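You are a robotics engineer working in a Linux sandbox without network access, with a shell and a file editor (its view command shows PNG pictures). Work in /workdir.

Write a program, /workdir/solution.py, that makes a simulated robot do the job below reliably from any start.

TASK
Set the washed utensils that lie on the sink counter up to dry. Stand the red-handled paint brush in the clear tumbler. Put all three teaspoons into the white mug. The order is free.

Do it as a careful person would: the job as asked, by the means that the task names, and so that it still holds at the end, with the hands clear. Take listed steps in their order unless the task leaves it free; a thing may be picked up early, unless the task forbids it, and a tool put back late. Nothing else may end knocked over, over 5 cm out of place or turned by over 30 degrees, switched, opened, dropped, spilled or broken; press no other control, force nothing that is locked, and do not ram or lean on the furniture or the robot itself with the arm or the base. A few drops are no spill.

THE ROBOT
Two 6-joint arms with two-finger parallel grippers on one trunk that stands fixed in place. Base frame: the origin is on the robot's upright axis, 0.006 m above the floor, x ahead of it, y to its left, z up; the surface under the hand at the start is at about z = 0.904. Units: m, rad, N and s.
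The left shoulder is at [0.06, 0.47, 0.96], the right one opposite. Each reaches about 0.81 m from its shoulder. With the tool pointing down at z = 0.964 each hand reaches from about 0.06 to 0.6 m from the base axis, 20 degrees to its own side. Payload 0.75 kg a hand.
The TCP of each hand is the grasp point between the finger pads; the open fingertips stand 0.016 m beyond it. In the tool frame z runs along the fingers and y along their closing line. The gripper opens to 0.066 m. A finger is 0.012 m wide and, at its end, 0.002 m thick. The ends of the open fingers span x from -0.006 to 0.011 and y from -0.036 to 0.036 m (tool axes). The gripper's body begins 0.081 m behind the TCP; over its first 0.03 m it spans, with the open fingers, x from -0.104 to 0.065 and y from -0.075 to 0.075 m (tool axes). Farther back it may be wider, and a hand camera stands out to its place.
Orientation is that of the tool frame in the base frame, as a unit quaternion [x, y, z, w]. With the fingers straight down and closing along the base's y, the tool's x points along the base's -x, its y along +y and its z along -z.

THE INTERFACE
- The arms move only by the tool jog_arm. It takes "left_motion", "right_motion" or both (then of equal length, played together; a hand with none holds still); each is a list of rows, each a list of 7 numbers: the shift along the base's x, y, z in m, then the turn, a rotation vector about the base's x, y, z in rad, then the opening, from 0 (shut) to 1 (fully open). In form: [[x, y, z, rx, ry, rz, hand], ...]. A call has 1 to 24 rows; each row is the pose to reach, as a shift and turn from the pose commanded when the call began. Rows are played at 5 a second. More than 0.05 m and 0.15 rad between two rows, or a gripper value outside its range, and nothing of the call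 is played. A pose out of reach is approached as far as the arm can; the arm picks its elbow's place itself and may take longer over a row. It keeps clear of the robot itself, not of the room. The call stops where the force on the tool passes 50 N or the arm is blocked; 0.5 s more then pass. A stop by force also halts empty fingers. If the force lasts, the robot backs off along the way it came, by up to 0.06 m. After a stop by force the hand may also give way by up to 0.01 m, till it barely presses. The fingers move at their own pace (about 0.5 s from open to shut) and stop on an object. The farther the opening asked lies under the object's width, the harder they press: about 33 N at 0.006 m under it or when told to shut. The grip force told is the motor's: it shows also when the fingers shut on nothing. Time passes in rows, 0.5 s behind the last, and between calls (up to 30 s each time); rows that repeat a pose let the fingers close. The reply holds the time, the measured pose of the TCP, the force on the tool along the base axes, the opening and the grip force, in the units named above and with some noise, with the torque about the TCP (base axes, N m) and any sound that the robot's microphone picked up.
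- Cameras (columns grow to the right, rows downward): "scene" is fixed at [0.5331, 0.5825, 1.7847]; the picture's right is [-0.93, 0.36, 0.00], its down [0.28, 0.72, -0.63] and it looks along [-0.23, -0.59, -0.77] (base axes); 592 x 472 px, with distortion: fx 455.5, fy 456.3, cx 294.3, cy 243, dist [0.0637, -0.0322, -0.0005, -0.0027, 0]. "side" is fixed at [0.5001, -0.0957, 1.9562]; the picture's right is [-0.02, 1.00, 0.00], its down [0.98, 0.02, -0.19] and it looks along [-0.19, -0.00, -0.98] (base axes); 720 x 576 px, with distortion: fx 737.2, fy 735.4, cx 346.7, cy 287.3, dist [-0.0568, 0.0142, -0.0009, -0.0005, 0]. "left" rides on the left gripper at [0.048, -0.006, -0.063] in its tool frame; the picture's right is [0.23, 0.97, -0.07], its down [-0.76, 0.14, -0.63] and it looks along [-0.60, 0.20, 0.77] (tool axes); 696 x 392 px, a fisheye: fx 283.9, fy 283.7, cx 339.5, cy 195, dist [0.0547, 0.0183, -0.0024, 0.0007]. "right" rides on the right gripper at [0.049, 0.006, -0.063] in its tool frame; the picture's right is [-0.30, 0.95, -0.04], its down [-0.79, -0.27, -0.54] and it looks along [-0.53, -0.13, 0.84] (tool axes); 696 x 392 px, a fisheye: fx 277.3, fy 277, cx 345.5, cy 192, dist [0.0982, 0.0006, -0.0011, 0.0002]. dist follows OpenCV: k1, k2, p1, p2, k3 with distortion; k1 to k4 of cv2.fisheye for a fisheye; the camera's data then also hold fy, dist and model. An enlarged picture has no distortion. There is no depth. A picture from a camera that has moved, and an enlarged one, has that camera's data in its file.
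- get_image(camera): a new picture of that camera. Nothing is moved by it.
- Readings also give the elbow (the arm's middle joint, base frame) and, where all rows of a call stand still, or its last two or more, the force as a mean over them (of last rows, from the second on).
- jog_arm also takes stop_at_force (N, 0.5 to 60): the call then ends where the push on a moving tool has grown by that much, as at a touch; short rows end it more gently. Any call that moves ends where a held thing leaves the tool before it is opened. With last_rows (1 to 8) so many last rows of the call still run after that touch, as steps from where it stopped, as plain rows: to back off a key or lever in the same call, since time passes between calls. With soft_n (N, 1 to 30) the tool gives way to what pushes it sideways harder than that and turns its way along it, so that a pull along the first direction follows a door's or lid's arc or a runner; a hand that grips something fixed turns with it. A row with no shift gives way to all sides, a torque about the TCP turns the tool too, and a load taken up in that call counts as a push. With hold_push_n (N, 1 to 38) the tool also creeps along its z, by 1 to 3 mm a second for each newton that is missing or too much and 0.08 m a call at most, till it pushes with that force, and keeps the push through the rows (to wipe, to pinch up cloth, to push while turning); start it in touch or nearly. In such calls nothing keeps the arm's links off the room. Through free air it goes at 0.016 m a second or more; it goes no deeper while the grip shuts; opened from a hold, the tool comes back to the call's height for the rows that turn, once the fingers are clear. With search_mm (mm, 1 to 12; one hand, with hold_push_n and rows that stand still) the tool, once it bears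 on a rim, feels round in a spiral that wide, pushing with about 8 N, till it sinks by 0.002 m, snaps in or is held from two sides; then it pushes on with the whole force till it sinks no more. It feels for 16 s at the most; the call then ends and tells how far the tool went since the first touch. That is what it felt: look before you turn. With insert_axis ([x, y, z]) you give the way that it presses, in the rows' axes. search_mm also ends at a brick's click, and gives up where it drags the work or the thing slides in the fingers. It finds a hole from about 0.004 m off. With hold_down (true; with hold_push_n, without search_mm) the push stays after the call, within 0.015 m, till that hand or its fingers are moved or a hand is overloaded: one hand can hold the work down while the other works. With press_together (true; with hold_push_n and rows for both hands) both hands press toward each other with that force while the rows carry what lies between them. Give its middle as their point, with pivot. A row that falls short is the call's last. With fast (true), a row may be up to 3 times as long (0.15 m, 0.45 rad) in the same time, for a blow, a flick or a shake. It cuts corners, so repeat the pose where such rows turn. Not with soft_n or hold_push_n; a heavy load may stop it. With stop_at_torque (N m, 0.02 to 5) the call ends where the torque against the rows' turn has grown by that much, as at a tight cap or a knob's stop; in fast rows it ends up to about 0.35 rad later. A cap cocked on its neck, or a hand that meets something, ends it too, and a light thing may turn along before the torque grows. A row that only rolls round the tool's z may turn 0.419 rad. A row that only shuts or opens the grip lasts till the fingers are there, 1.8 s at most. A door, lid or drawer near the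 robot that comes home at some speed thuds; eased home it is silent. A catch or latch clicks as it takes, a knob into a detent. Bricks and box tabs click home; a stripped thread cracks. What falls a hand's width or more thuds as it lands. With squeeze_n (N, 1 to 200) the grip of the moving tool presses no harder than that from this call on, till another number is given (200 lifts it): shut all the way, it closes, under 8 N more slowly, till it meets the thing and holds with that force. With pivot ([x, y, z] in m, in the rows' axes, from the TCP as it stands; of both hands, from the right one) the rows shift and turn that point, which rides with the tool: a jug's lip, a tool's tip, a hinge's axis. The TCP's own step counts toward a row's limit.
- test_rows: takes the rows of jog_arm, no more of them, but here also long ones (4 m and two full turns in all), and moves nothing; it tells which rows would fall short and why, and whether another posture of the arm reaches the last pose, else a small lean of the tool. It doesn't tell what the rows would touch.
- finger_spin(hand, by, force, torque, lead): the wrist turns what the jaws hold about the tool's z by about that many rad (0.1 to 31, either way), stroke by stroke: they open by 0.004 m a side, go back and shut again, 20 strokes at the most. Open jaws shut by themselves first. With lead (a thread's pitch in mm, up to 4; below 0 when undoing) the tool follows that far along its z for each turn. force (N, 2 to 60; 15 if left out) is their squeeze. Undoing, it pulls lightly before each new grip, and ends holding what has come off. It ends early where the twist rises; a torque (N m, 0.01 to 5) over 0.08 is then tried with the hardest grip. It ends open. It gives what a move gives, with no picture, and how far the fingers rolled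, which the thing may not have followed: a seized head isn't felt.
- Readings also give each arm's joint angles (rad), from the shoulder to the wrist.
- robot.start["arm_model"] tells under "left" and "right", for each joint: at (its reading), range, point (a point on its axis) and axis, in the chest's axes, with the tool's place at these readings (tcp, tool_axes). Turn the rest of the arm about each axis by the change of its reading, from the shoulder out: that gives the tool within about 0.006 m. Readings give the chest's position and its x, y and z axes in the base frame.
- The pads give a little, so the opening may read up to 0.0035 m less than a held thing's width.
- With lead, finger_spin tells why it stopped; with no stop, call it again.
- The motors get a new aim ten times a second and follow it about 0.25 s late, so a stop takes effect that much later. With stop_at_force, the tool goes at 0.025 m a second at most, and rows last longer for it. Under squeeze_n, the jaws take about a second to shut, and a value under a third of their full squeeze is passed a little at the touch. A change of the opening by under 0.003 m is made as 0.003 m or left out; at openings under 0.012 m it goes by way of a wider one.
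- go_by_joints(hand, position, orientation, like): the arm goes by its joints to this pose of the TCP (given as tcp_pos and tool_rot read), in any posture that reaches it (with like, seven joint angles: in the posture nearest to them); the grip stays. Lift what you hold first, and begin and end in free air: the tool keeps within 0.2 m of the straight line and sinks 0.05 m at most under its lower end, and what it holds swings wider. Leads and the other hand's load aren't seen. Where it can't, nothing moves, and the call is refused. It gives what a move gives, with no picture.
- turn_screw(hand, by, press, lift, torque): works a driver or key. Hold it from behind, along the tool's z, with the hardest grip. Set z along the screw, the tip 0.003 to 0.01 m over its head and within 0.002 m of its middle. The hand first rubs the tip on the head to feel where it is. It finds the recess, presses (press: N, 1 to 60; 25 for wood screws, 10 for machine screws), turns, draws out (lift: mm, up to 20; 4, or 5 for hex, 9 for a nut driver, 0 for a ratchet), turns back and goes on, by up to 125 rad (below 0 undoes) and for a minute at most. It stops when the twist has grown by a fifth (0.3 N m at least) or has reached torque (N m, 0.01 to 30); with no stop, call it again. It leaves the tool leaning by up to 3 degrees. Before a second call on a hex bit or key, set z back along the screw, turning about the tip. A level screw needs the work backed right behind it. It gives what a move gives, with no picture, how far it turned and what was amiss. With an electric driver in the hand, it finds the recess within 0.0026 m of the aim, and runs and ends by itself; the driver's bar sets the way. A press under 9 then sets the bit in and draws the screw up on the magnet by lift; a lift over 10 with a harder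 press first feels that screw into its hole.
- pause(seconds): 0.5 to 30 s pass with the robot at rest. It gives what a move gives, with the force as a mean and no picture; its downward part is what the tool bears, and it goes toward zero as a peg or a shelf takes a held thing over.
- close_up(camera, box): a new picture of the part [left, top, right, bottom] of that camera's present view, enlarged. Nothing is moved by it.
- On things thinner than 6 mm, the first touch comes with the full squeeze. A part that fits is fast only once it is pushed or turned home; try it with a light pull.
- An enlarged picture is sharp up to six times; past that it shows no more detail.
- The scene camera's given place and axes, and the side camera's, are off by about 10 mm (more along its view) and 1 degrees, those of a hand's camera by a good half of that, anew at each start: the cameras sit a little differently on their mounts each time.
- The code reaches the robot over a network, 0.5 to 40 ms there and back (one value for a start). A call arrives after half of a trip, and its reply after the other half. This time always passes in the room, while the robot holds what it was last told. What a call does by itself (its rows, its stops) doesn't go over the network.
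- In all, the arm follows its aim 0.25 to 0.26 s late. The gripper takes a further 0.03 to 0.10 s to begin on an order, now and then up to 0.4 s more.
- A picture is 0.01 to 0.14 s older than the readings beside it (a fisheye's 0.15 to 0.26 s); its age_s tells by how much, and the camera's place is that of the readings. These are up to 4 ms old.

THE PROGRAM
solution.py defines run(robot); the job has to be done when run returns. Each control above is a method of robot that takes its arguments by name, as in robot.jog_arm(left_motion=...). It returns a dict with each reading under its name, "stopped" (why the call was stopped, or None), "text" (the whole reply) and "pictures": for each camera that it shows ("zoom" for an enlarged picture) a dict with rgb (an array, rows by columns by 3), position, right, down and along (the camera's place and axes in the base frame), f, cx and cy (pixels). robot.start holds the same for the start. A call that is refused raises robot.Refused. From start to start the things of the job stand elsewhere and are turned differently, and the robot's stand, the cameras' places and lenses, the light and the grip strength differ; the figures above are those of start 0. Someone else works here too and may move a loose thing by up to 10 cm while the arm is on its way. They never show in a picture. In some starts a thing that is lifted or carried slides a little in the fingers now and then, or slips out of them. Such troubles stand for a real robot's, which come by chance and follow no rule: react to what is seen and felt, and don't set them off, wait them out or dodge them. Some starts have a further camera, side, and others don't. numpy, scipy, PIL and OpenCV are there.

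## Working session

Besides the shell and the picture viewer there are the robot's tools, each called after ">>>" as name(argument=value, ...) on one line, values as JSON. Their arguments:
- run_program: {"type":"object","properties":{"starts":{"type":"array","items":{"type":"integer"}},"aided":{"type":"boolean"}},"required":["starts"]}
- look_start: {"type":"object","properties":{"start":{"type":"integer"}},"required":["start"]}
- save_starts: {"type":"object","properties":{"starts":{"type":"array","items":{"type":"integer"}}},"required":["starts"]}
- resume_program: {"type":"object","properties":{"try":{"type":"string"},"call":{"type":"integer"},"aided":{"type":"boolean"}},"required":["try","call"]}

Start 0 reads:
clock: 0.0
left_tcp_pos: [0.3002, 0.4697, 1.157]
left_tool_rot: [-0.001, 1.0, 0.001, -0.004]
left_force: [0.7, 0.5, 0.0]
left_torque: [0.01, 0.04, 0.01]
left_opening: 0.0659
left_gripper_force: 0.1
left_joint angles: [0.003, -0.337, 0.0, 1.588, -0.002, 1.899, 0.003]
left_elbow: [0.017, 0.4699, 1.2631]
right_tcp_pos: [0.2729, -0.2255, 1.1856]
right_tool_rot: [-0.001, 1.0, -0.004, -0.004]
right_force: [0.5, 0.4, 0.3]
right_torque: [-0.02, 0.02, 0.01]
right_opening: 0.0659
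right_gripper_force: 0.1
right_joint angles: [0.853, -0.021, 0.0, 1.166, 0.002, 2.007, 0.852]
right_elbow: [0.095, -0.4301, 1.261]
chest position: [-0.0001, 0.0001, 0.9599]
chest axes: [[1.0, 0.0, 0.0], [0.0, 1.0, 0.0], [0.0, 0.0, 1.0]]
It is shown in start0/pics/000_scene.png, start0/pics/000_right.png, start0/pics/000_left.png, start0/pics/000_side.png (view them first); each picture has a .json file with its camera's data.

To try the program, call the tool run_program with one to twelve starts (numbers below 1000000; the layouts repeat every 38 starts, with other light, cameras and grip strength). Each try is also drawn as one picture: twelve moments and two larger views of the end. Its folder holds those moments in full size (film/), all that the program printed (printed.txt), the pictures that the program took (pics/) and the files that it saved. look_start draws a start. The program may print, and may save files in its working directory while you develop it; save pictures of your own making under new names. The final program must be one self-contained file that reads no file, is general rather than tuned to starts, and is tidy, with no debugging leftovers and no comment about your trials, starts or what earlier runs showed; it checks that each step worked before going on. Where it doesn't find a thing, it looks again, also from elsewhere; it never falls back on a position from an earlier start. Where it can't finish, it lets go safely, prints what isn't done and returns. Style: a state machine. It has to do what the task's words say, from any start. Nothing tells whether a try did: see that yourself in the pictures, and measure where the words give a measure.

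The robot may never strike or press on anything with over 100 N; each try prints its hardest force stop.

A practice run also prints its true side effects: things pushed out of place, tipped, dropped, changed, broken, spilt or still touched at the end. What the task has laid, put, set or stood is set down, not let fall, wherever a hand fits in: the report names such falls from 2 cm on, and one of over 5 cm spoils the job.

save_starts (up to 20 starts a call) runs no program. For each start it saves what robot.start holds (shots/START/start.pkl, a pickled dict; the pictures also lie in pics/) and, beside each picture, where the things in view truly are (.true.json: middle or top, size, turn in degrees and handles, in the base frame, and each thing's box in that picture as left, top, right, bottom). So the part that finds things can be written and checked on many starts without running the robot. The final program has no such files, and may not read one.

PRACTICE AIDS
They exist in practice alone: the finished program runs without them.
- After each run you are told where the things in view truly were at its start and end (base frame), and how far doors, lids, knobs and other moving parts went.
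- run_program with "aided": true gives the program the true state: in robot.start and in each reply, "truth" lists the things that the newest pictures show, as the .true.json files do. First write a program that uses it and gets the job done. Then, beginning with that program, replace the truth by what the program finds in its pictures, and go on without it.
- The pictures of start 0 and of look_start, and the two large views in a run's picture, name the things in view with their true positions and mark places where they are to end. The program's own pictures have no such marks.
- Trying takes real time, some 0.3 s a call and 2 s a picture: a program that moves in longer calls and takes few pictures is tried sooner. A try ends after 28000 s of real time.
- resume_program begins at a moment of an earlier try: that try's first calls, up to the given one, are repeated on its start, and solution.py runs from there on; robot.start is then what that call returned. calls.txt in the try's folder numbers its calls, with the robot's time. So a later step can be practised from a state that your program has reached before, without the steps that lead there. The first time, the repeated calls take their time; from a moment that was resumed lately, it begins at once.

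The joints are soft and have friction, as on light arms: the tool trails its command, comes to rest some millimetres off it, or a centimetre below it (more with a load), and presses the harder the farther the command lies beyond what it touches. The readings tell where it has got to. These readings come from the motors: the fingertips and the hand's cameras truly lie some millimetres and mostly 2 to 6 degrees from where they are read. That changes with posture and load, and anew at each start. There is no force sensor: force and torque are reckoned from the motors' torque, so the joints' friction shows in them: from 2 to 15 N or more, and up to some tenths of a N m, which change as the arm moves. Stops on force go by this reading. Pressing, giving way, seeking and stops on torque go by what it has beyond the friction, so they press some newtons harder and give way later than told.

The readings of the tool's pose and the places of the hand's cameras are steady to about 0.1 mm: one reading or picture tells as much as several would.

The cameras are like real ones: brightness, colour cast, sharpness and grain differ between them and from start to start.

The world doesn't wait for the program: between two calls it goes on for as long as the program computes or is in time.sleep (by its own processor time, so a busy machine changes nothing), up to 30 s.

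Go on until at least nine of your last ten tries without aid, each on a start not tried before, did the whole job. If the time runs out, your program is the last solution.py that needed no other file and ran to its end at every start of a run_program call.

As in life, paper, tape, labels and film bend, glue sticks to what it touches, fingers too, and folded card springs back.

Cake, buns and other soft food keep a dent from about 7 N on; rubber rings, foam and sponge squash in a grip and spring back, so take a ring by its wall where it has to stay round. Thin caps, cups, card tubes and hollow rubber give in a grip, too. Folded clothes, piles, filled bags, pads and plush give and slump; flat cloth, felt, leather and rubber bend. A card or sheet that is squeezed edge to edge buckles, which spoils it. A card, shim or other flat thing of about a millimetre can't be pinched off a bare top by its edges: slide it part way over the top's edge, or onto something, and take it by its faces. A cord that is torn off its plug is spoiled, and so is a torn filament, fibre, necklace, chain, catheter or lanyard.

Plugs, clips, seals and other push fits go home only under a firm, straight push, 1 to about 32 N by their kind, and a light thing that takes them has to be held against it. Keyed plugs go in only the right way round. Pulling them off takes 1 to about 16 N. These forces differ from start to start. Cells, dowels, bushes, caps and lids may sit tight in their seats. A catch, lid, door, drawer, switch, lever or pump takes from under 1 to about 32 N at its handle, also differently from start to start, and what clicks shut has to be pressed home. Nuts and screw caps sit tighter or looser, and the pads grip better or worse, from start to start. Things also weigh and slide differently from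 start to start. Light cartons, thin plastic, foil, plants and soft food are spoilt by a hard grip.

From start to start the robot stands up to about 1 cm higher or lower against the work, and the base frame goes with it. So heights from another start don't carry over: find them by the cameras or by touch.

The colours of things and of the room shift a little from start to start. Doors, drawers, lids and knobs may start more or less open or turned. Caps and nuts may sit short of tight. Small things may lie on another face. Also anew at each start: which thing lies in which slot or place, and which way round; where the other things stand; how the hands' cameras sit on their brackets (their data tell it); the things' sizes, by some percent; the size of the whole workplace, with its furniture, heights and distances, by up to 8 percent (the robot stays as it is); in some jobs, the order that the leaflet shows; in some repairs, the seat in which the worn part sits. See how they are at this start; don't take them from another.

```bash
cd /workdir && ls -laR . | head -50 && cat start0/pics/*.json; nproc; free -g; python3 -c "import cv2, scipy, numpy, sys; print(cv2.__version__, scipy.__version__, numpy.__version__, sys.version)"; pip list 2>/dev/null
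```

```text
.:
total 16
drwxr-xr-x  4 agent agent 4096 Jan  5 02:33 .
drwxr-xr-x 22 root  root  4096 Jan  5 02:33 ..
drwxr-xr-x  2 agent agent 4096 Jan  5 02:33 pics
drwxr-xr-x  3 agent agent 4096 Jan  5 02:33 start0

./pics:
total 8
drwxr-xr-x 2 agent agent 4096 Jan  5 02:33 .
drwxr-xr-x 4 agent agent 4096 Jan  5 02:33 ..

./start0:
total 12
drwxr-xr-x 3 agent agent 4096 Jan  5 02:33 .
drwxr-xr-x 4 agent agent 4096 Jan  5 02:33 ..
drwxr-xr-x 2 agent agent 4096 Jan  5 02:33 pics

./start0/pics:
total 1908
drwxr-xr-x 2 agent agent   4096 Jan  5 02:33 .
drwxr-xr-x 3 agent agent   4096 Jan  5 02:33 ..
-rw-r--r-- 1 agent agent    273 Jan  1  1970 000_left.json
-rw-r--r-- 1 agent agent 398491 Jan  1  1970 000_left.png
-rw-r--r-- 1 agent agent    275 Jan  1  1970 000_right.json
-rw-r--r-- 1 agent agent 392845 Jan  1  1970 000_right.png
-rw-r--r-- 1 agent agent    278 Jan  1  1970 000_scene.json
-rw-r--r-- 1 agent agent 474298 Jan  1  1970 000_scene.png
-rw-r--r-- 1 agent agent    279 Jan  1  1970 000_side.json
-rw-r--r-- 1 agent agent 655422 Jan  1  1970 000_side.png
{"position": [0.2529, 0.4633, 1.2209], "right": [-0.2349, 0.9691, 0.0742], "down": [0.7687, 0.1385, 0.6245], "along": [0.595, 0.2037, -0.7776], "f": 283.9, "cx": 339.5, "cy": 195.0, "fy": 283.7, "dist": [0.0547, 0.0183, -0.0024, 0.0007], "model": "fisheye", "age_s": 0.202}{"position": [0.2252, -0.2193, 1.2477], "right": [0.2947, 0.9551, 0.0326], "down": [0.7983, -0.2648, 0.541], "along": [0.5253, -0.1334, -0.8404], "f": 277.3, "cx": 345.5, "cy": 192.0, "fy": 277.0, "dist": [0.0982, 0.0006, -0.0011, 0.0002], "model": "fisheye", "age_s": 0.182}{"position": [0.5331, 0.5825, 1.7847], "right": [-0.9314, 0.3639, 0.0], "down": [0.2819, 0.7215, -0.6324], "along": [-0.2301, -0.5891, -0.7746], "f": 455.5, "cx": 294.3, "cy":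 243.0, "fy": 456.3, "dist": [0.0637, -0.0322, -0.0005, -0.0027, 0], "model": "radial", "age_s": 0.103}{"position": [0.5001, -0.0957, 1.9562], "right": [-0.0195, 0.9998, 0.0], "down": [0.9813, 0.0192, -0.1918], "along": [-0.1917, -0.0037, -0.9814], "f": 737.2, "cx": 346.7, "cy": 287.3, "fy": 735.4, "dist": [-0.0568, 0.0142, -0.0009, -0.0005, 0], "model": "radial", "age_s": 0.085}2
               total        used        free      shared  buff/cache   available
Mem:               3           0           3           0           0           3
Swap:              0           0           0
4.12.0 1.16.1 2.3.5 3.13.15 (main, Aug  5 2026, 12:25:43) [GCC 15.3.0]
```

View /workdir/start0/pics/000_scene.png

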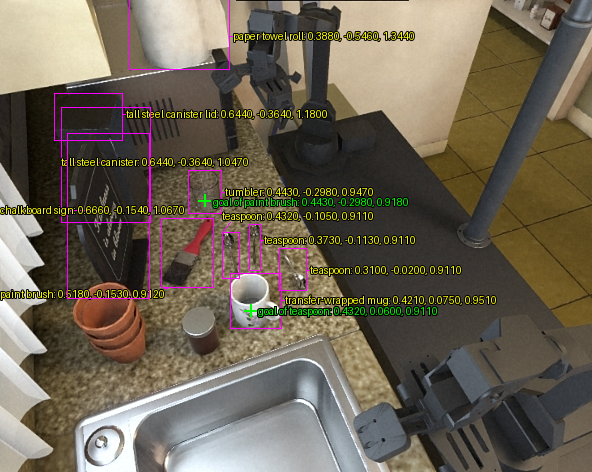

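View /workdir/start0/pics/000_side.png

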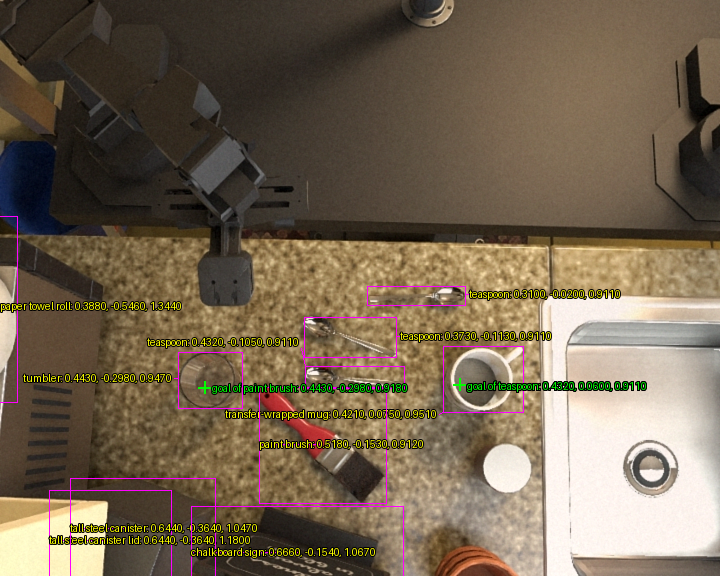

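View /workdir/start0/pics/000_left.png

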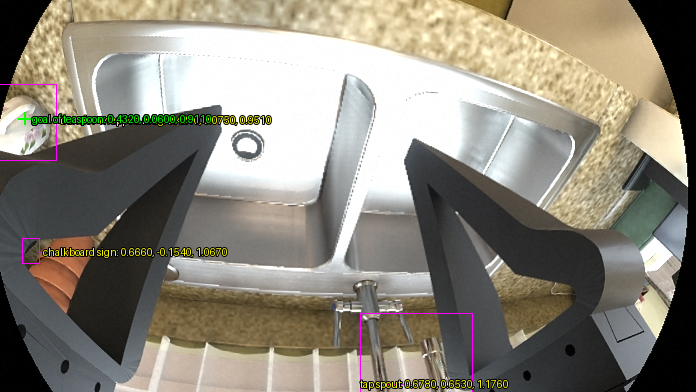

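View /workdir/start0/pics/000_right.png

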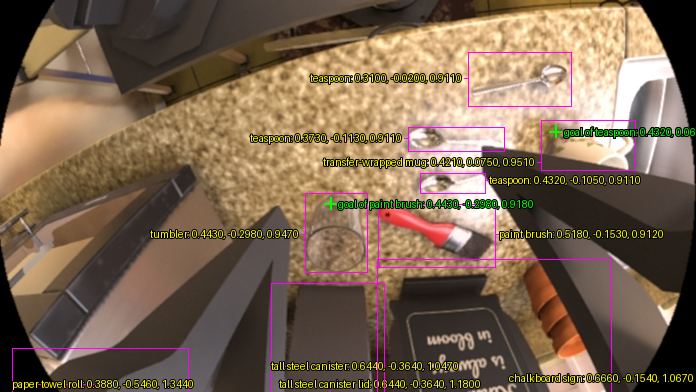

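>>> save_starts(starts=[0,1,2,3,4,5,6,7,8,9,10,11,12,13,14,15,16,17,18,19])

```text
shots/0: start.pkl, pics/000_scene.true.json, pics/000_right.true.json, pics/000_left.true.json, pics/000_side.true.json
shots/1: start.pkl, pics/000_scene.true.json, pics/000_right.true.json, pics/000_left.true.json, pics/000_side.true.json
shots/2: start.pkl, pics/000_scene.true.json, pics/000_right.true.json, pics/000_left.true.json, pics/000_side.true.json
shots/3: start.pkl, pics/000_scene.true.json, pics/000_right.true.json, pics/000_left.true.json, pics/000_side.true.json
shots/4: start.pkl, pics/000_scene.true.json, pics/000_right.true.json, pics/000_left.true.json, pics/000_side.true.json
shots/5: start.pkl, pics/000_scene.true.json, pics/000_right.true.json, pics/000_left.true.json, pics/000_side.true.json
shots/6: start.pkl, pics/000_scene.true.json, pics/000_right.true.json, pics/000_left.true.json, pics/000_side.true.json
shots/7: start.pkl, pics/000_scene.true.json, pics/000_right.true.json, pics/000_left.true.json, pics/000_side.true.json
shots/8: start.pkl, pics/000_scene.true.json, pics/000_right.true.json, pics/000_left.true.json, pics/000_side.true.json
shots/9: start.pkl, pics/000_scene.true.json, pics/000_right.true.json, pics/000_left.true.json, pics/000_side.true.json
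shots/10: start.pkl, pics/000_scene.true.json, pics/000_right.true.json, pics/000_left.true.json, pics/000_side.true.json
shots/11: start.pkl, pics/000_scene.true.json, pics/000_right.true.json, pics/000_left.true.json, pics/000_side.true.json
shots/12: start.pkl, pics/000_scene.true.json, pics/000_right.true.json, pics/000_left.true.json, pics/000_side.true.json
shots/13: start.pkl, pics/000_scene.true.json, pics/000_right.true.json, pics/000_left.true.json, pics/000_side.true.json
shots/14: start.pkl, pics/000_scene.true.json, pics/000_right.true.json, pics/000_left.true.json, pics/000_side.true.json
shots/15: start.pkl, pics/000_scene.true.json, pics/000_right.true.json, pics/000_left.true.json, pics/000_side.true.json
shots/16: start.pkl, pics/000_scene.true.json, pics/000_right.true.json, pics/000_left.true.json, pics/000_side.true.json
shots/17: start.pkl, pics/000_scene.true.json, pics/000_right.true.json, pics/000_left.true.json, pics/000_side.true.json
shots/18: start.pkl, pics/000_scene.true.json, pics/000_right.true.json, pics/000_left.true.json, pics/000_side.true.json
shots/19: start.pkl, pics/000_scene.true.json, pics/000_right.true.json, pics/000_left.true.json, pics/000_side.true.json
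```

>>> save_starts(starts=[20,21,22,23,24,25,26,27,28,29,30,31,32,33,34,35,36,37,38,39])

```text
shots/20: start.pkl, pics/000_scene.true.json, pics/000_right.true.json, pics/000_left.true.json, pics/000_side.true.json
shots/21: start.pkl, pics/000_scene.true.json, pics/000_right.true.json, pics/000_left.true.json, pics/000_side.true.json
shots/22: start.pkl, pics/000_scene.true.json, pics/000_right.true.json, pics/000_left.true.json, pics/000_side.true.json
shots/23: start.pkl, pics/000_scene.true.json, pics/000_right.true.json, pics/000_left.true.json, pics/000_side.true.json
shots/24: start.pkl, pics/000_scene.true.json, pics/000_right.true.json, pics/000_left.true.json, pics/000_side.true.json
shots/25: start.pkl, pics/000_scene.true.json, pics/000_right.true.json, pics/000_left.true.json, pics/000_side.true.json
shots/26: start.pkl, pics/000_scene.true.json, pics/000_right.true.json, pics/000_left.true.json, pics/000_side.true.json
shots/27: start.pkl, pics/000_scene.true.json, pics/000_right.true.json, pics/000_left.true.json, pics/000_side.true.json
shots/28: start.pkl, pics/000_scene.true.json, pics/000_right.true.json, pics/000_left.true.json, pics/000_side.true.json
shots/29: start.pkl, pics/000_scene.true.json, pics/000_right.true.json, pics/000_left.true.json, pics/000_side.true.json
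shots/30: start.pkl, pics/000_scene.true.json, pics/000_right.true.json, pics/000_left.true.json, pics/000_side.true.json
shots/31: start.pkl, pics/000_scene.true.json, pics/000_right.true.json, pics/000_left.true.json, pics/000_side.true.json
shots/32: start.pkl, pics/000_scene.true.json, pics/000_right.true.json, pics/000_left.true.json, pics/000_side.true.json
shots/33: start.pkl, pics/000_scene.true.json, pics/000_right.true.json, pics/000_left.true.json, pics/000_side.true.json
shots/34: start.pkl, pics/000_scene.true.json, pics/000_right.true.json, pics/000_left.true.json, pics/000_side.true.json
shots/35: start.pkl, pics/000_scene.true.json, pics/000_right.true.json, pics/000_left.true.json, pics/000_side.true.json
shots/36: start.pkl, pics/000_scene.true.json, pics/000_right.true.json, pics/000_left.true.json, pics/000_side.true.json
shots/37: start.pkl, pics/000_scene.true.json, pics/000_right.true.json, pics/000_left.true.json, pics/000_side.true.json
shots/38: start.pkl, pics/000_scene.true.json, pics/000_right.true.json, pics/000_left.true.json, pics/000_side.true.json
shots/39: start.pkl, pics/000_scene.true.json, pics/000_right.true.json, pics/000_left.true.json, pics/000_side.true.json
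```

```bash
cd /workdir && ls shots/0 shots/0/pics && cat shots/0/pics/000_side.true.json && echo && cat shots/0/pics/000_scene.true.json && python3 -c "
import pickle
d=pickle.load(open('shots/0/start.pkl','rb'))
for k,v in d.items():
    if k=='pictures':
        for c,p in v.items():
            print(c,{a:(b.shape if hasattr(b,'shape') and a=='rgb' else b) for a,b in p.items()})
    else: print(k,':',v)
"
```

```text
shots/0:
pics
start.pkl

shots/0/pics:
000_left.json
000_left.png
000_left.true.json
000_right.json
000_right.png
000_right.true.json
000_scene.json
000_scene.png
000_scene.true.json
000_side.json
000_side.png
000_side.true.json
{"time_s": 0.0, "things": [{"name": "teaspoon", "centre": [0.373, -0.113, 0.911], "size": [0.14, 0.029, 0.014], "yaw": -108.0, "tilt": 0, "foot_top_z": [0.904, 0.918], "handles": [[0.379, -0.095, 0.911]], "box": [304, 317, 396, 357]}, {"name": "transfer-wrapped mug", "centre": [0.421, 0.075, 0.951], "size": [0.117, 0.08, 0.094], "yaw": 128.0, "tilt": 0, "foot_top_z": [0.904, 0.998], "handles": [[0.389, 0.116, 0.959]], "box": [443, 346, 523, 412]}, {"name": "teaspoon", "centre": [0.432, -0.105, 0.911], "size": [0.14, 0.029, 0.014], "yaw": -95.0, "tilt": 0, "foot_top_z": [0.904, 0.918], "handles": [[0.434, -0.086, 0.911]], "box": [305, 366, 404, 388]}, {"name": "teaspoon", "centre": [0.31, -0.02, 0.911], "size": [0.14, 0.029, 0.014], "yaw": 93.0, "tilt": 0, "foot_top_z": [0.904, 0.918], "handles": [[0.311, -0.039, 0.911]], "box": [367, 286, 465, 305]}, {"name": "paint brush", "centre": [0.518, -0.153, 0.912], "size": [0.206, 0.048, 0.016], "yaw": 51.0, "tilt": 0, "foot_top_z": [0.904, 0.92], "handles": [[0.48, -0.2, 0.911]], "box": [259, 387, 386, 503]}, {"name": "tumbler", "centre": [0.443, -0.298, 0.947], "size": [0.075, 0.073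, 0.086], "yaw": 165.0, "tilt": 0, "foot_top_z": [0.904, 0.99], "box": [178, 352, 242, 408]}, {"name": "paper towel roll", "centre": [0.388, -0.546, 1.344], "size": [0.214, 0.165, 0.299], "yaw": -180.0, "tilt": 0, "foot_top_z": [1.194, 1.493], "box": [-34, 216, 17, 402]}, {"name": "tall steel canister lid", "centre": [0.644, -0.364, 1.18], "size": [0.106, 0.125, 0.024], "yaw": 163.0, "tilt": 0, "foot_top_z": [1.168, 1.192], "box": [49, 490, 171, 593]}, {"name": "tap spout", "centre": [0.678, 0.653, 1.176], "handles": [[0.566, 0.652, 1.14]], "moves": "turns", "axis": [0.0, 0.0, 1.0], "pivot": [0.756, 0.653, 0.997], "now": 0.0, "shut_open": [0.0, 60.0]}, {"name": "tall steel canister", "centre": [0.644, -0.364, 1.047], "size": [0.1, 0.119, 0.286], "yaw": 163.0, "tilt": 0, "foot_top_z": [0.904, 1.19], "box": [70, 478, 215, 593]}, {"name": "chalkboard sign", "centre": [0.666, -0.154, 1.067], "size": [0.238, 0.075, 0.325], "yaw": -105.0, "tilt": 0, "foot_top_z": [0.904, 1.23], "box": [191, 506, 403, 594]}]}
{"time_s": 0.0, "things": [{"name": "teaspoon", "centre": [0.373, -0.113, 0.911], "size": [0.14, 0.029, 0.014], "yaw": -108.0, "tilt": 0, "foot_top_z": [0.904, 0.918], "handles": [[0.379, -0.095, 0.911]], "box": [249, 224, 260, 270]}, {"name": "transfer-wrapped mug", "centre": [0.421, 0.075, 0.951], "size": [0.117, 0.08, 0.094], "yaw": 128.0, "tilt": 0, "foot_top_z": [0.904, 0.998], "handles": [[0.389, 0.116, 0.959]], "box": [230, 273, 281, 328]}, {"name": "teaspoon", "centre": [0.432, -0.105, 0.911], "size": [0.14, 0.029, 0.014], "yaw": -95.0, "tilt": 0, "foot_top_z": [0.904, 0.918], "handles": [[0.434, -0.086, 0.911]], "box": [222, 232, 239, 278]}, {"name": "teaspoon", "centre": [0.31, -0.02, 0.911], "size": [0.14, 0.029, 0.014], "yaw": 93.0, "tilt": 0, "foot_top_z": [0.904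, 0.918], "handles": [[0.311, -0.039, 0.911]], "box": [279, 248, 306, 290]}, {"name": "paint brush", "centre": [0.518, -0.153, 0.912], "size": [0.206, 0.048, 0.016], "yaw": 51.0, "tilt": 0, "foot_top_z": [0.904, 0.92], "handles": [[0.48, -0.2, 0.911]], "box": [161, 218, 213, 287]}, {"name": "tumbler", "centre": [0.443, -0.298, 0.947], "size": [0.075, 0.073, 0.086], "yaw": 165.0, "tilt": 0, "foot_top_z": [0.904, 0.99], "box": [188, 170, 221, 213]}, {"name": "paper towel roll", "centre": [0.388, -0.546, 1.344], "size": [0.214, 0.165, 0.299], "yaw": -180.0, "tilt": 0, "foot_top_z": [1.194, 1.493], "box": [129, -1, 229, 69]}, {"name": "tall steel canister lid", "centre": [0.644, -0.364, 1.18], "size": [0.106, 0.125, 0.024], "yaw": 163.0, "tilt": 0, "foot_top_z": [1.168, 1.192], "box": [54, 93, 122, 140]}, {"name": "tap spout", "centre": [0.678, 0.653, 1.176], "handles": [[0.566, 0.652, 1.14]], "moves": "turns", "axis": [0.0, 0.0, 1.0], "pivot": [0.756, 0.653, 0.997], "now": 0.0, "shut_open": [0.0, 60.0]}, {"name": "tall steel canister", "centre": [0.644, -0.364, 1.047], "size": [0.1, 0.119, 0.286], "yaw": 163.0, "tilt": 0, "foot_top_z": [0.904, 1.19], "box": [61, 107, 150, 222]}, {"name": "chalkboard sign", "centre": [0.666, -0.154, 1.067], "size": [0.238, 0.075, 0.325], "yaw": -105.0, "tilt": 0, "foot_top_z": [0.904, 1.23], "box": [67, 133, 149, 298]}]}stopped : None
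text : clock: 0.0
left_tcp_pos: [0.3002, 0.4697, 1.157]
left_tool_rot: [-0.001, 1.0, 0.001, -0.004]
left_force: [0.7, 0.5, 0.0]
left_torque: [0.01, 0.04, 0.01]
left_opening: 0.0659
left_gripper_force: 0.1
left_joint angles: [0.003, -0.337, 0.0, 1.588, -0.002, 1.899, 0.003]
left_elbow: [0.017, 0.4699, 1.2631]
right_tcp_pos: [0.2729, -0.2255, 1.1856]
right_tool_rot: [-0.001, 1.0, -0.004, -0.004]
right_force: [0.5, 0.4, 0.3]
right_torque: [-0.02, 0.02, 0.01]
right_opening: 0.0659
right_gripper_force: 0.1
right_joint angles: [0.853, -0.021, 0.0, 1.166, 0.002, 2.007, 0.852]
right_elbow: [0.095, -0.4301, 1.261]
chest position: [-0.0001, 0.0001, 0.9599]
chest axes: [[1.0, 0.0, 0.0], [0.0, 1.0, 0.0], [0.0, 0.0, 1.0]]
clock : 0.0
left_tcp_pos : [0.3002, 0.4697, 1.157]
left_tool_rot : [-0.001, 1.0, 0.001, -0.004]
left_force : [0.7, 0.5, 0.0]
left_torque : [0.01, 0.04, 0.01]
left_opening : 0.0659
left_gripper_force : 0.1
left_joint angles : [0.003, -0.337, 0.0, 1.588, -0.002, 1.899, 0.003]
left_elbow : [0.017, 0.4699, 1.2631]
right_tcp_pos : [0.2729, -0.2255, 1.1856]
right_tool_rot : [-0.001, 1.0, -0.004, -0.004]
right_force : [0.5, 0.4, 0.3]
right_torque : [-0.02, 0.02, 0.01]
right_opening : 0.0659
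right_gripper_force : 0.1
right_joint angles : [0.853, -0.021, 0.0, 1.166, 0.002, 2.007, 0.852]
right_elbow : [0.095, -0.4301, 1.261]
chest position : [-0.0001, 0.0001, 0.9599]
chest axes : [[1.0, 0.0, 0.0], [0.0, 1.0, 0.0], [0.0, 0.0, 1.0]]
scene {'position': array([0.5331, 0.5825, 1.7847]), 'right': array([-0.9314,  0.3639,  0.    ]), 'down': array([ 0.2819,  0.7215, -0.6324]), 'along': array([-0.2301, -0.5891, -0.7746]), 'f': 455.5, 'cx': 294.3, 'cy': 243.0, 'fy': 456.3, 'dist': array([ 0.0637, -0.0322, -0.0005, -0.0027,  0.    ]), 'model': 'radial', 'age_s': 0.103, 'rgb': (472, 592, 3)}
right {'position': array([ 0.2252, -0.2193,  1.2477]), 'right': array([0.2947, 0.9551, 0.0326]), 'down': array([ 0.7983, -0.2648,  0.541 ]), 'along': array([ 0.5253, -0.1334, -0.8404]), 'f': 277.3, 'cx': 345.5, 'cy': 192.0, 'fy': 277.0, 'dist': array([ 0.0982,  0.0006, -0.0011,  0.0002]), 'model': 'fisheye', 'age_s': 0.182, 'rgb': (392, 696, 3)}
left {'position': array([0.2529, 0.4633, 1.2209]), 'right': array([-0.2349,  0.9691,  0.0742]), 'down': array([0.7687, 0.1385, 0.6245]), 'along': array([ 0.595 ,  0.2037, -0.7776]), 'f': 283.9, 'cx': 339.5, 'cy': 195.0, 'fy': 283.7, 'dist': array([ 0.0547,  0.0183, -0.0024,  0.0007]), 'model': 'fisheye', 'age_s': 0.202, 'rgb': (392, 696, 3)}
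side {'position': array([ 0.5001, -0.0957,  1.9562]), 'right': array([-0.0195,  0.9998,  0.    ]), 'down': array([ 0.9813,  0.0192, -0.1918]), 'along': array([-0.1917, -0.0037, -0.9814]), 'f': 737.2, 'cx': 346.7, 'cy': 287.3, 'fy': 735.4, 'dist': array([-0.0568,  0.0142, -0.0009, -0.0005,  0.    ]), 'model': 'radial', 'age_s': 0.085, 'rgb': (576, 720, 3)}
arm_model : {'left': {'at': [0.00297, -0.33702, 0.0, 1.5886, -0.00192, 1.89909, 0.00279], 'range': [[-3.05433, 3.05433], [-1.81514, 1.22173], [0.0, 0.0], [0.03491, 3.10669], [-3.05433, 3.05433], [-1.8326, 2.19911], [-3.05433, 3.05433]], 'point': [[0.06, 0.47, -0.048], [0.06, 0.47, 0.0], [0.06, 0.47, 0.0], [0.017, 0.4701, 0.3028], [0.2069, 0.4696, 0.3656], [0.3019, 0.4693, 0.3969], [0.3009, 0.4695, 0.2922]], 'axis': [[0.0, 0.0, -1.0], [0.0029, 1.0, 0.0], [0.0, 0.0, 0.0], [0.0029, 1.0, 0.0], [-0.9495, 0.0027, -0.3137], [0.0023, 1.0, 0.0018], [0.0092, -0.0018, 1.0]], 'slides': [False, False, False, False, False, False, False], 'tcp': [0.3001, 0.4697, 0.1972], 'tool_axes': [[-1.0, -0.0012, 0.0084], [-0.0012, 1.0, 0.0018], [-0.0084, 0.0018, -1.0]]}, 'right': {'at': [0.85329, -0.02164, 0.0, 1.16623, 0.00192, 2.00713, 0.85155], 'range': [[-3.05433, 3.05433], [-1.81514, 1.22173], [0.0, 0.0], [0.03491, 3.10669], [-3.05433, 3.05433], [-1.8326, 2.19911], [-3.05433, 3.05433]], 'point': [[0.06, -0.47, -0.0481], [0.06, -0.47, 0.0], [0.06, -0.47, 0.0], [0.0949, -0.43, 0.3012], [0.2146, -0.2928, 0.3839], [0.2745, -0.2242, 0.4252], [0.2736, -0.2249, 0.3205]], 'axis': [[0.0, 0.0, 1.0], [-0.7535, 0.6575, 0.0], [0.0, 0.0, 0.0], [-0.7535, 0.6575, 0.0], [0.5987, 0.6861, 0.4134], [-0.754, 0.6569, 0.0018], [-0.008, -0.0065, -0.9999]], 'slides': [False, False, False, False, False, False, False], 'tcp': [0.273, -0.2255, 0.2255], 'tool_axes': [[-1.0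, -0.0018, 0.0072], [-0.0018, 1.0, -0.0065], [-0.0072, -0.0065, -1.0]]}}
```

```bash
cd /workdir && cat > tab.py <<'E'
import json,glob,pickle,numpy as np
for s in range(40):
    d=pickle.load(open(f'shots/{s}/start.pkl','rb'))
    th={}
    for f in glob.glob(f'shots/{s}/pics/*.true.json'):
        for t in json.load(open(f))['things']:
            th[(t['name'],tuple(t['centre']))]=t
    print('==',s,list(d['pictures']),'R',d['right_tcp_pos'],'L',d['left_tcp_pos'], 'scene',d['pictures']['scene']['position'],d['pictures']['scene']['rgb'].shape, 'side', d['pictures'].get('side',{}).get('position'))
    for k,t in sorted(th.items()):
        if any(n in k[0] for n in ['spoon','mug','brush','tumbler']):
            print('   ',k[0][-8:],t['centre'],t['size'],t['yaw'],t['tilt'],t['foot_top_z'][0])
    print('    others:',[(k[0],k[1]) for k in th if not any(n in k[0] for n in ['spoon','mug','brush','tumbler'])])
E
python3 tab.py > tab.txt; head -100 tab.txt
```

```text
== 0 ['scene', 'right', 'left', 'side'] R [0.2729, -0.2255, 1.1856] L [0.3002, 0.4697, 1.157] scene [0.5331 0.5825 1.7847] (472, 592, 3) side [ 0.5001 -0.0957  1.9562]
    nt brush [0.518, -0.153, 0.912] [0.206, 0.048, 0.016] 51.0 0 0.904
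    teaspoon [0.31, -0.02, 0.911] [0.14, 0.029, 0.014] 93.0 0 0.904
    teaspoon [0.373, -0.113, 0.911] [0.14, 0.029, 0.014] -108.0 0 0.904
    teaspoon [0.432, -0.105, 0.911] [0.14, 0.029, 0.014] -95.0 0 0.904
    pped mug [0.421, 0.075, 0.951] [0.117, 0.08, 0.094] 128.0 0 0.904
    tumbler [0.443, -0.298, 0.947] [0.075, 0.073, 0.086] 165.0 0 0.904
    others: [('paper towel roll', (0.388, -0.546, 1.344)), ('tall steel canister lid', (0.644, -0.364, 1.18)), ('tap spout', (0.678, 0.653, 1.176)), ('tall steel canister', (0.644, -0.364, 1.047)), ('chalkboard sign', (0.666, -0.154, 1.067))]
== 1 ['scene', 'right', 'left', 'side'] R [0.2898, -0.2047, 1.1967] L [0.3002, 0.4698, 1.1945] scene [ 0.6836 -0.4267  1.8326] (472, 592, 3) side [ 0.213  -0.0233  1.9662]
    nt brush [0.476, -0.157, 0.924] [0.215, 0.05, 0.016] 103.0 0 0.915
    teaspoon [0.514, -0.042, 0.922] [0.14, 0.029, 0.014] -75.0 0 0.915
    teaspoon [0.587, -0.114, 0.922] [0.14, 0.029, 0.014] -82.0 0 0.915
    teaspoon [0.693, -0.098, 0.922] [0.14, 0.029, 0.014] 94.0 0 0.915
    pped mug [0.573, 0.099, 0.962] [0.117, 0.08, 0.094] 26.0 0 0.915
    tumbler [0.61, -0.297, 0.96] [0.078, 0.076, 0.09] -165.0 0 0.915
    others: []
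== 2 ['scene', 'right', 'left', 'side'] R [0.274, -0.2251, 1.1904] L [0.3005, 0.4705, 1.187] scene [ 0.6063 -0.6015  1.6039] (472, 592, 3) side [0.5233 0.0712 1.9686]
    nt brush [0.389, -0.109, 0.918] [0.215, 0.05, 0.016] -93.0 0 0.91
    teaspoon [0.442, -0.118, 0.917] [0.14, 0.029, 0.014] -82.0 0 0.91
    teaspoon [0.507, -0.125, 0.917] [0.14, 0.029, 0.014] -104.0 0 0.91
    teaspoon [0.581, -0.097, 0.917] [0.14, 0.029, 0.014] -110.0 0 0.91
    pped mug [0.506, -0.255, 0.957] [0.117, 0.08, 0.094] 152.0 0 0.91
    tumbler [0.471, 0.002, 0.955] [0.078, 0.076, 0.09] -88.0 0 0.91
    others: [('paper towel roll', (0.439, -0.557, 1.344))]
== 3 ['scene', 'right', 'left', 'side'] R [0.3001, -0.4698, 1.158] L [0.2828, 0.3083, 1.2061] scene [-0.3913  0.5943  1.8507] (472, 592, 3) side [0.5797 0.2284 2.2032]
    nt brush [0.42, 0.538, 0.91] [0.215, 0.05, 0.016] -44.0 0 0.901
    teaspoon [0.447, 0.647, 0.908] [0.14, 0.029, 0.014] -58.0 0 0.901
    teaspoon [0.449, 0.741, 0.908] [0.14, 0.029, 0.014] 115.0 0 0.901
    teaspoon [0.537, 0.705, 0.908] [0.14, 0.029, 0.014] -39.0 0 0.901
    pped mug [0.638, 0.493, 0.948] [0.117, 0.08, 0.094] -7.0 0 0.901
    tumbler [0.312, 0.722, 0.946] [0.078, 0.076, 0.09] 27.0 0 0.901
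    others: []
== 4 ['scene', 'right', 'left', 'side'] R [0.2902, -0.2039, 1.2007] L [0.3, 0.4702, 1.1575] scene [0.4787 0.7795 1.713 ] (472, 592, 3) side [0.4409 0.2007 2.021 ]
    nt brush [0.358, -0.045, 0.928] [0.216, 0.05, 0.016] -100.0 0 0.919
    teaspoon [0.442, -0.057, 0.927] [0.14, 0.029, 0.014] -72.0 0 0.919
    teaspoon [0.506, -0.095, 0.927] [0.14, 0.029, 0.014] -83.0 0 0.919
    teaspoon [0.602, -0.182, 0.927] [0.14, 0.029, 0.014] 100.0 0 0.919
    pped mug [0.395, 0.144, 0.966] [0.117, 0.08, 0.094] 60.0 0 0.919
    tumbler [0.425, -0.215, 0.965] [0.079, 0.077, 0.09] -5.0 0 0.919
    others: [('tall steel canister lid', (0.667, -0.327, 1.2)), ('paper towel roll', (0.453, -0.528, 1.344)), ('tall steel canister', (0.667, -0.327, 1.065))]
== 5 ['scene', 'right', 'left', 'side'] R [0.2934, -0.2987, 1.1907] L [0.3006, 0.4699, 1.1874] scene [0.702  0.7114 1.6093] (472, 592, 3) side [0.049  0.2334 1.9435]
    nt brush [0.555, -0.125, 0.917] [0.207, 0.048, 0.016] -83.0 0 0.909
    teaspoon [0.34, -0.2, 0.916] [0.14, 0.029, 0.014] -118.0 0 0.909
    teaspoon [0.406, -0.132, 0.916] [0.14, 0.029, 0.014] -90.0 0 0.909
    teaspoon [0.475, -0.144, 0.916] [0.14, 0.029, 0.014] -76.0 0 0.909
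    pped mug [0.419, 0.033, 0.956] [0.117, 0.08, 0.094] 78.0 0 0.909
    tumbler [0.519, -0.285, 0.952] [0.075, 0.073, 0.086] -96.0 0 0.909
    others: [('paper towel roll', (0.432, -0.569, 1.343)), ('tall steel canister lid', (0.629, -0.393, 1.175)), ('tall steel canister', (0.629, -0.393, 1.047)), ('microwave door', (0.367, -0.689, 1.06)), ('tap spout', (0.707, 0.634, 1.181))]
== 6 ['scene', 'right', 'left', 'side'] R [0.2928, -0.1991, 1.1961] L [0.3008, 0.4702, 1.1912] scene [0.6373 0.6458 1.6838] (472, 592, 3) side [0.6809 0.0359 1.9049]
    nt brush [0.288, -0.087, 0.924] [0.213, 0.049, 0.016] -85.0 0 0.916
    teaspoon [0.394, -0.074, 0.923] [0.14, 0.029, 0.014] -95.0 0 0.916
    teaspoon [0.444, -0.07, 0.923] [0.14, 0.029, 0.014] -82.0 0 0.916
    teaspoon [0.495, -0.076, 0.923] [0.14, 0.029, 0.014] -79.0 0 0.916
    pped mug [0.466, -0.244, 0.963] [0.117, 0.08, 0.094] 34.0 0 0.916
    tumbler [0.431, 0.091, 0.96] [0.077, 0.075, 0.089] 102.0 0 0.916
    others: [('tall steel canister lid', (0.586, -0.367, 1.196)), ('tall steel canister', (0.586, -0.367, 1.061)), ('paper towel roll', (0.408, -0.537, 1.354)), ('chalkboard sign', (0.659, -0.131, 1.073)), ('jar of cloves', (0.587, 0.024, 0.963)), ('tap spout', (0.695, 0.663, 1.188))]
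== 7 ['scene', 'right', 'left', 'side'] R [0.2925, -0.2002, 1.1947] L [0.3007, 0.4698, 1.1917] scene [0.7007 0.6825 1.7048] (472, 592, 3) side [ 0.5564 -0.2407  1.9831]
    nt brush [0.691, -0.187, 0.922] [0.204, 0.047, 0.015] 108.0 0 0.914
    teaspoon [0.427, -0.127, 0.921] [0.14, 0.029, 0.014] 108.0 0 0.914
    teaspoon [0.533, -0.171, 0.921] [0.14, 0.029, 0.014] -67.0 0 0.914
    teaspoon [0.599, -0.147, 0.921] [0.14, 0.029, 0.014] -91.0 0 0.914
    pped mug [0.572, 0.0, 0.961] [0.117, 0.08, 0.094] -94.0 0 0.914
    tumbler [0.554, -0.357, 0.956] [0.074, 0.072, 0.085] -105.0 0 0.914
    others: []
== 8 ['scene', 'right', 'left', 'side'] R [0.2935, -0.299, 1.1927] L [0.3009, 0.4703, 1.1901] scene [0.6333 0.5942 1.8325] (472, 592, 3) side [0.0997 0.0124 1.9652]
    nt brush [0.399, -0.231, 0.919] [0.219, 0.051, 0.017] -91.0 0 0.911
    teaspoon [0.495, -0.171, 0.918] [0.14, 0.029, 0.014] 106.0 0 0.911
    teaspoon [0.545, -0.192, 0.918] [0.14, 0.029, 0.014] -69.0 0 0.911
    teaspoon [0.676, -0.272, 0.918] [0.14, 0.029, 0.014] 97.0 0 0.911
    pped mug [0.501, -0.349, 0.958] [0.117, 0.08, 0.094] -176.0 0 0.911
    tumbler [0.467, 0.001, 0.957] [0.08, 0.078, 0.091] -74.0 0 0.911
    others: [('paper towel roll', (0.523, -0.643, 1.335))]
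== 9 ['scene', 'right', 'left', 'side'] R [0.3076, -0.2836, 1.1856] L [0.3004, 0.4704, 1.1816] scene [0.5678 0.7493 1.6358] (472, 592, 3) side [0.5242 0.126  1.982 ]
    nt brush [0.416, -0.137, 0.912] [0.212, 0.049, 0.016] -93.0 0 0.904
    teaspoon [0.475, -0.133, 0.911] [0.14, 0.029, 0.014] -93.0 0 0.904
    teaspoon [0.539, -0.193, 0.911] [0.14, 0.029, 0.014] 118.0 0 0.904
    teaspoon [0.625, -0.136, 0.911] [0.14, 0.029, 0.014] -77.0 0 0.904
    pped mug [0.49, 0.054, 0.951] [0.117, 0.08, 0.094] -18.0 0 0.904
    tumbler [0.523, -0.303, 0.949] [0.077, 0.075, 0.089] 7.0 0 0.904
    others: [('paper towel roll', (0.481, -0.593, 1.338)), ('tall steel canister lid', (0.694, -0.385, 1.184)), ('tall steel canister', (0.694, -0.385, 1.05))]
== 10 ['scene', 'right', 'left', 'side'] R [0.3051, -0.2863, 1.1972] L [0.3006, 0.4698, 1.1941] scene [0.5179 0.6129 1.7836] (472, 592, 3) side [0.2663 0.0146 2.0053]
    nt brush [0.296, -0.2, 0.924] [0.209, 0.049, 0.016] 82.0 0 0.916
    teaspoon [0.364, -0.18, 0.923] [0.14, 0.029, 0.014] -87.0 0 0.916
    teaspoon [0.468, -0.151, 0.923] [0.14, 0.029, 0.014] -84.0 0 0.916
    teaspoon [0.54, -0.196, 0.923] [0.14, 0.029, 0.014] -78.0 0 0.916
    pped mug [0.465, -0.021, 0.963] [0.117, 0.08, 0.094] -26.0 0 0.916
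    tumbler [0.43, -0.335, 0.959] [0.076, 0.074, 0.087] 17.0 0 0.916
    others: [('tall steel canister lid', (0.625, -0.447, 1.196)), ('paper towel roll', (0.384, -0.62, 1.354)), ('chalkboard sign', (0.661, -0.222, 1.088)), ('tall steel canister', (0.625, -0.447, 1.061)), ('tap spout', (0.735, 0.562, 1.188))]
== 11 ['scene', 'right', 'left', 'side'] R [0.2918, -0.2014, 1.1858] L [0.3003, 0.4704, 1.1578] scene [0.5476 0.7398 1.6479] (472, 592, 3) side [0.5731 0.2156 1.9533]
    nt brush [0.351, -0.186, 0.913] [0.217, 0.051, 0.016] -73.0 0 0.904
    teaspoon [0.434, -0.091, 0.911] [0.14, 0.029, 0.014] 91.0 0 0.904
    teaspoon [0.505, -0.122, 0.911] [0.14, 0.029, 0.014] -87.0 0 0.904
    teaspoon [0.573, -0.139, 0.911] [0.14, 0.029, 0.014] 107.0 0 0.904
    pped mug [0.435, 0.078, 0.951] [0.117, 0.08, 0.094] -44.0 0 0.904
    tumbler [0.544, -0.265, 0.95] [0.079, 0.077, 0.091] 58.0 0 0.904
    others: [('tap spout', (0.68, 0.65, 1.177)), ('paper towel roll', (0.467, -0.565, 1.324)), ('jar of cloves', (0.55, 0.081, 0.949))]
== 12 ['scene', 'right', 'left', 'side'] R [0.2799, -0.3118, 1.2] L [0.3005, 0.4698, 1.1968] scene [0.2378 0.5833 1.8221] (472, 592, 3) side [ 0.67   -0.0838  1.9951]
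    nt brush [0.356, -0.22, 0.927] [0.214, 0.05, 0.016] -90.0 0 0.919
    teaspoon [0.435, -0.225, 0.926] [0.14, 0.029, 0.014] 92.0 0 0.919
    teaspoon [0.477, -0.192, 0.926] [0.14, 0.029, 0.014] -80.0 0 0.919
```

```bash
cd /workdir && cat > tab2.py <<'E'
import json,glob,pickle,numpy as np
def things(s):
    th={}
    for f in glob.glob(f'shots/{s}/pics/*.true.json'):
        for t in json.load(open(f))['things']:
            th[(t['name'],tuple(t['centre']))]=t
    return [th[k] for k in sorted(th)]
if __name__=='__main__':
  for s in range(40):
    d=pickle.load(open(f'shots/{s}/start.pkl','rb'))
    o=f"{s:2d} {'S' if 'side' in d['pictures'] else '-'} "
    for t in things(s):
        if any(n in t['name'] for n in ['spoon','mug','brush','tumbler']):
            o+=f"{t['name'].split()[-1][:2]}({t['centre'][0]:.2f},{t['centre'][1]:.2f},{t['yaw']:.0f}{'' if t['tilt']==0 else ' T%d'%t['tilt']}) "
            z=t['foot_top_z'][0]
    print(o,z)
E
python3 tab2.py
python3 - <<'E'
import cv2,numpy as np
for name,rng in (('a',range(0,20)),('b',range(20,40))):
    ims=[]
    for s in rng:
        im=cv2.imread(f'/workdir/shots/{s}/pics/000_scene.png')
        im=cv2.resize(im,(394,314),interpolation=cv2.INTER_AREA)
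        cv2.putText(im,str(s),(5,20),0,0.7,(0,255,0),2)
        ims.append(im)
    cv2.imwrite(f'/tmp/scene_{name}.jpg',np.vstack([np.hstack(ims[i:i+5]) for i in range(0,20,5)]))
E
```

```text
 0 S br(0.52,-0.15,51) te(0.31,-0.02,93) te(0.37,-0.11,-108) te(0.43,-0.10,-95) mu(0.42,0.07,128) tu(0.44,-0.30,165)  0.904
 1 S br(0.48,-0.16,103) te(0.51,-0.04,-75) te(0.59,-0.11,-82) te(0.69,-0.10,94) mu(0.57,0.10,26) tu(0.61,-0.30,-165)  0.915
 2 S br(0.39,-0.11,-93) te(0.44,-0.12,-82) te(0.51,-0.12,-104) te(0.58,-0.10,-110) mu(0.51,-0.26,152) tu(0.47,0.00,-88)  0.91
 3 S br(0.42,0.54,-44) te(0.45,0.65,-58) te(0.45,0.74,115) te(0.54,0.70,-39) mu(0.64,0.49,-7) tu(0.31,0.72,27)  0.901
 4 S br(0.36,-0.04,-100) te(0.44,-0.06,-72) te(0.51,-0.10,-83) te(0.60,-0.18,100) mu(0.40,0.14,60) tu(0.42,-0.21,-5)  0.919
 5 S br(0.56,-0.12,-83) te(0.34,-0.20,-118) te(0.41,-0.13,-90) te(0.47,-0.14,-76) mu(0.42,0.03,78) tu(0.52,-0.28,-96)  0.909
 6 S br(0.29,-0.09,-85) te(0.39,-0.07,-95) te(0.44,-0.07,-82) te(0.49,-0.08,-79) mu(0.47,-0.24,34) tu(0.43,0.09,102)  0.916
 7 S br(0.69,-0.19,108) te(0.43,-0.13,108) te(0.53,-0.17,-67) te(0.60,-0.15,-91) mu(0.57,0.00,-94) tu(0.55,-0.36,-105)  0.914
 8 S br(0.40,-0.23,-91) te(0.49,-0.17,106) te(0.55,-0.19,-69) te(0.68,-0.27,97) mu(0.50,-0.35,-176) tu(0.47,0.00,-74)  0.911
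 9 S br(0.42,-0.14,-93) te(0.47,-0.13,-93) te(0.54,-0.19,118) te(0.62,-0.14,-77) mu(0.49,0.05,-18) tu(0.52,-0.30,7)  0.904
10 S br(0.30,-0.20,82) te(0.36,-0.18,-87) te(0.47,-0.15,-84) te(0.54,-0.20,-78) mu(0.47,-0.02,-26) tu(0.43,-0.34,17)  0.916
11 S br(0.35,-0.19,-73) te(0.43,-0.09,91) te(0.51,-0.12,-87) te(0.57,-0.14,107) mu(0.43,0.08,-44) tu(0.54,-0.27,58)  0.904
12 S br(0.36,-0.22,-90) te(0.43,-0.23,92) te(0.48,-0.19,-80) te(0.56,-0.21,81) mu(0.47,-0.37,-113) tu(0.51,0.03,47)  0.919
13 S br(0.49,-0.22,-86) te(0.35,-0.10,64) te(0.43,-0.21,-74) te(0.61,-0.26,-76) mu(0.41,-0.37,13) tu(0.51,-0.04,91)  0.919
14 S br(0.38,-0.15,89) te(0.45,-0.16,-84) te(0.51,-0.19,-85) te(0.57,-0.20,-100) mu(0.45,-0.32,-26) tu(0.49,-0.04,141)  0.913
15 S br(0.37,-0.19,105) te(0.45,-0.09,-66) te(0.52,-0.12,-84) te(0.59,-0.12,-107) mu(0.54,-0.26,-7) tu(0.51,0.07,76)  0.909
16 S br(0.35,-0.22,91) te(0.43,-0.18,-74) te(0.50,-0.22,-69) te(0.60,-0.15,86) mu(0.43,0.01,-172) tu(0.47,-0.33,-81)  0.916
17 S br(0.41,-0.14,-92) te(0.48,-0.10,-79) te(0.55,-0.15,-83) te(0.62,-0.18,-89) mu(0.41,-0.33,-161) tu(0.53,0.09,-127)  0.913
18 S br(0.31,-0.17,-88) te(0.42,-0.17,-74) te(0.48,-0.14,-79) te(0.57,-0.10,-110) mu(0.47,0.06,-152) tu(0.43,-0.33,112)  0.919
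19 S br(0.40,-0.03,-94) te(0.49,-0.10,-95) te(0.57,-0.11,-92) te(0.61,-0.24,85) mu(0.54,0.05,36) tu(0.41,-0.29,-155)  0.919
20 S br(0.34,-0.16,-86) te(0.44,-0.10,-91) te(0.49,-0.14,-84) te(0.56,-0.15,-101) mu(0.46,-0.34,-22) tu(0.46,0.06,-69)  0.917
21 S br(0.40,-0.29,97) te(0.48,-0.11,108) te(0.56,-0.21,-95) te(0.65,-0.22,76) mu(0.57,-0.41,-55) tu(0.55,-0.07,-172)  0.903
22 S br(0.48,-0.24,14) te(0.40,-0.40,71) te(0.55,-0.37,167) te(0.67,-0.29,-94) mu(0.52,-0.48,93) tu(0.41,-0.17,-173)  0.901
23 S br(0.38,0.02,-84) te(0.47,-0.08,-79) te(0.54,-0.07,-95) te(0.61,-0.16,-82) mu(0.50,-0.27,-108) tu(0.48,0.08,-93)  0.909
24 S br(0.41,-0.20,84) te(0.51,-0.14,48) te(0.57,-0.16,-110) te(0.64,-0.24,93) mu(0.49,-0.36,-157) tu(0.52,0.02,-72)  0.916
25 S br(0.44,-0.15,-78) te(0.34,-0.09,-101) te(0.52,-0.16,96) te(0.57,-0.24,-73) mu(0.46,-0.32,165) tu(0.53,0.00,-172)  0.917
26 S br(0.32,-0.14,-85) te(0.40,-0.13,-86) te(0.48,-0.13,-89) te(0.59,-0.17,104) mu(0.47,0.03,-26) tu(0.44,-0.29,100)  0.905
27 S br(0.42,-0.18,58) te(0.34,-0.14,-116) te(0.50,-0.21,-93) te(0.58,-0.15,-89) mu(0.43,-0.36,31) tu(0.51,-0.02,61)  0.9
28 S br(0.35,-0.23,-83) te(0.47,-0.17,-95) te(0.52,-0.17,-85) te(0.60,-0.16,-93) mu(0.49,0.01,-62) tu(0.50,-0.35,-13)  0.917
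29 S br(0.32,-0.07,-110) te(0.41,-0.11,-77) te(0.49,-0.14,-103) te(0.54,-0.13,-80) mu(0.45,0.09,114) tu(0.50,-0.27,88)  0.92
30 S br(0.41,-0.12,82) te(0.47,-0.09,70) te(0.57,-0.18,-77) te(0.63,-0.18,-59) mu(0.57,0.06,48) tu(0.42,-0.36,179)  0.91
31 S br(0.56,-0.18,97) te(0.36,-0.13,-93) te(0.41,-0.14,86) te(0.49,-0.15,-83) mu(0.42,-0.32,-58) tu(0.50,0.00,80)  0.918
32 S br(0.34,-0.14,-85) te(0.47,-0.17,-122) te(0.53,-0.20,-96) te(0.60,-0.17,94) mu(0.49,0.04,61) tu(0.51,-0.32,41)  0.912
33 S br(0.33,-0.14,84) te(0.40,-0.13,-76) te(0.46,-0.16,-73) te(0.51,-0.14,92) mu(0.44,-0.02,175) tu(0.47,-0.30,-96)  0.907
34 S br(0.35,-0.18,102) te(0.43,-0.19,98) te(0.50,-0.14,-93) te(0.58,-0.18,-68) mu(0.49,0.05,-148) tu(0.46,-0.32,145)  0.907
35 S br(0.59,-0.20,75) te(0.35,-0.07,-68) te(0.36,-0.26,-101) te(0.51,-0.17,92) mu(0.46,0.01,168) tu(0.49,-0.29,-5)  0.917
36 S br(0.47,-0.24,98) te(0.37,-0.25,81) te(0.53,-0.24,-79) te(0.59,-0.23,89) mu(0.41,-0.46,-99) tu(0.50,-0.08,-18)  0.913
37 S br(0.41,-0.10,-64) te(0.34,-0.17,-70) te(0.51,-0.10,-81) te(0.57,-0.14,57) mu(0.39,0.08,134) tu(0.46,-0.28,160)  0.903
38 S br(0.52,-0.15,51) te(0.31,-0.02,93) te(0.37,-0.11,-108) te(0.43,-0.10,-95) mu(0.42,0.07,128) tu(0.44,-0.30,165)  0.904
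39 S br(0.48,-0.16,103) te(0.51,-0.04,-75) te(0.59,-0.11,-82) te(0.69,-0.10,94) mu(0.57,0.10,26) tu(0.61,-0.30,-165)  0.915
```

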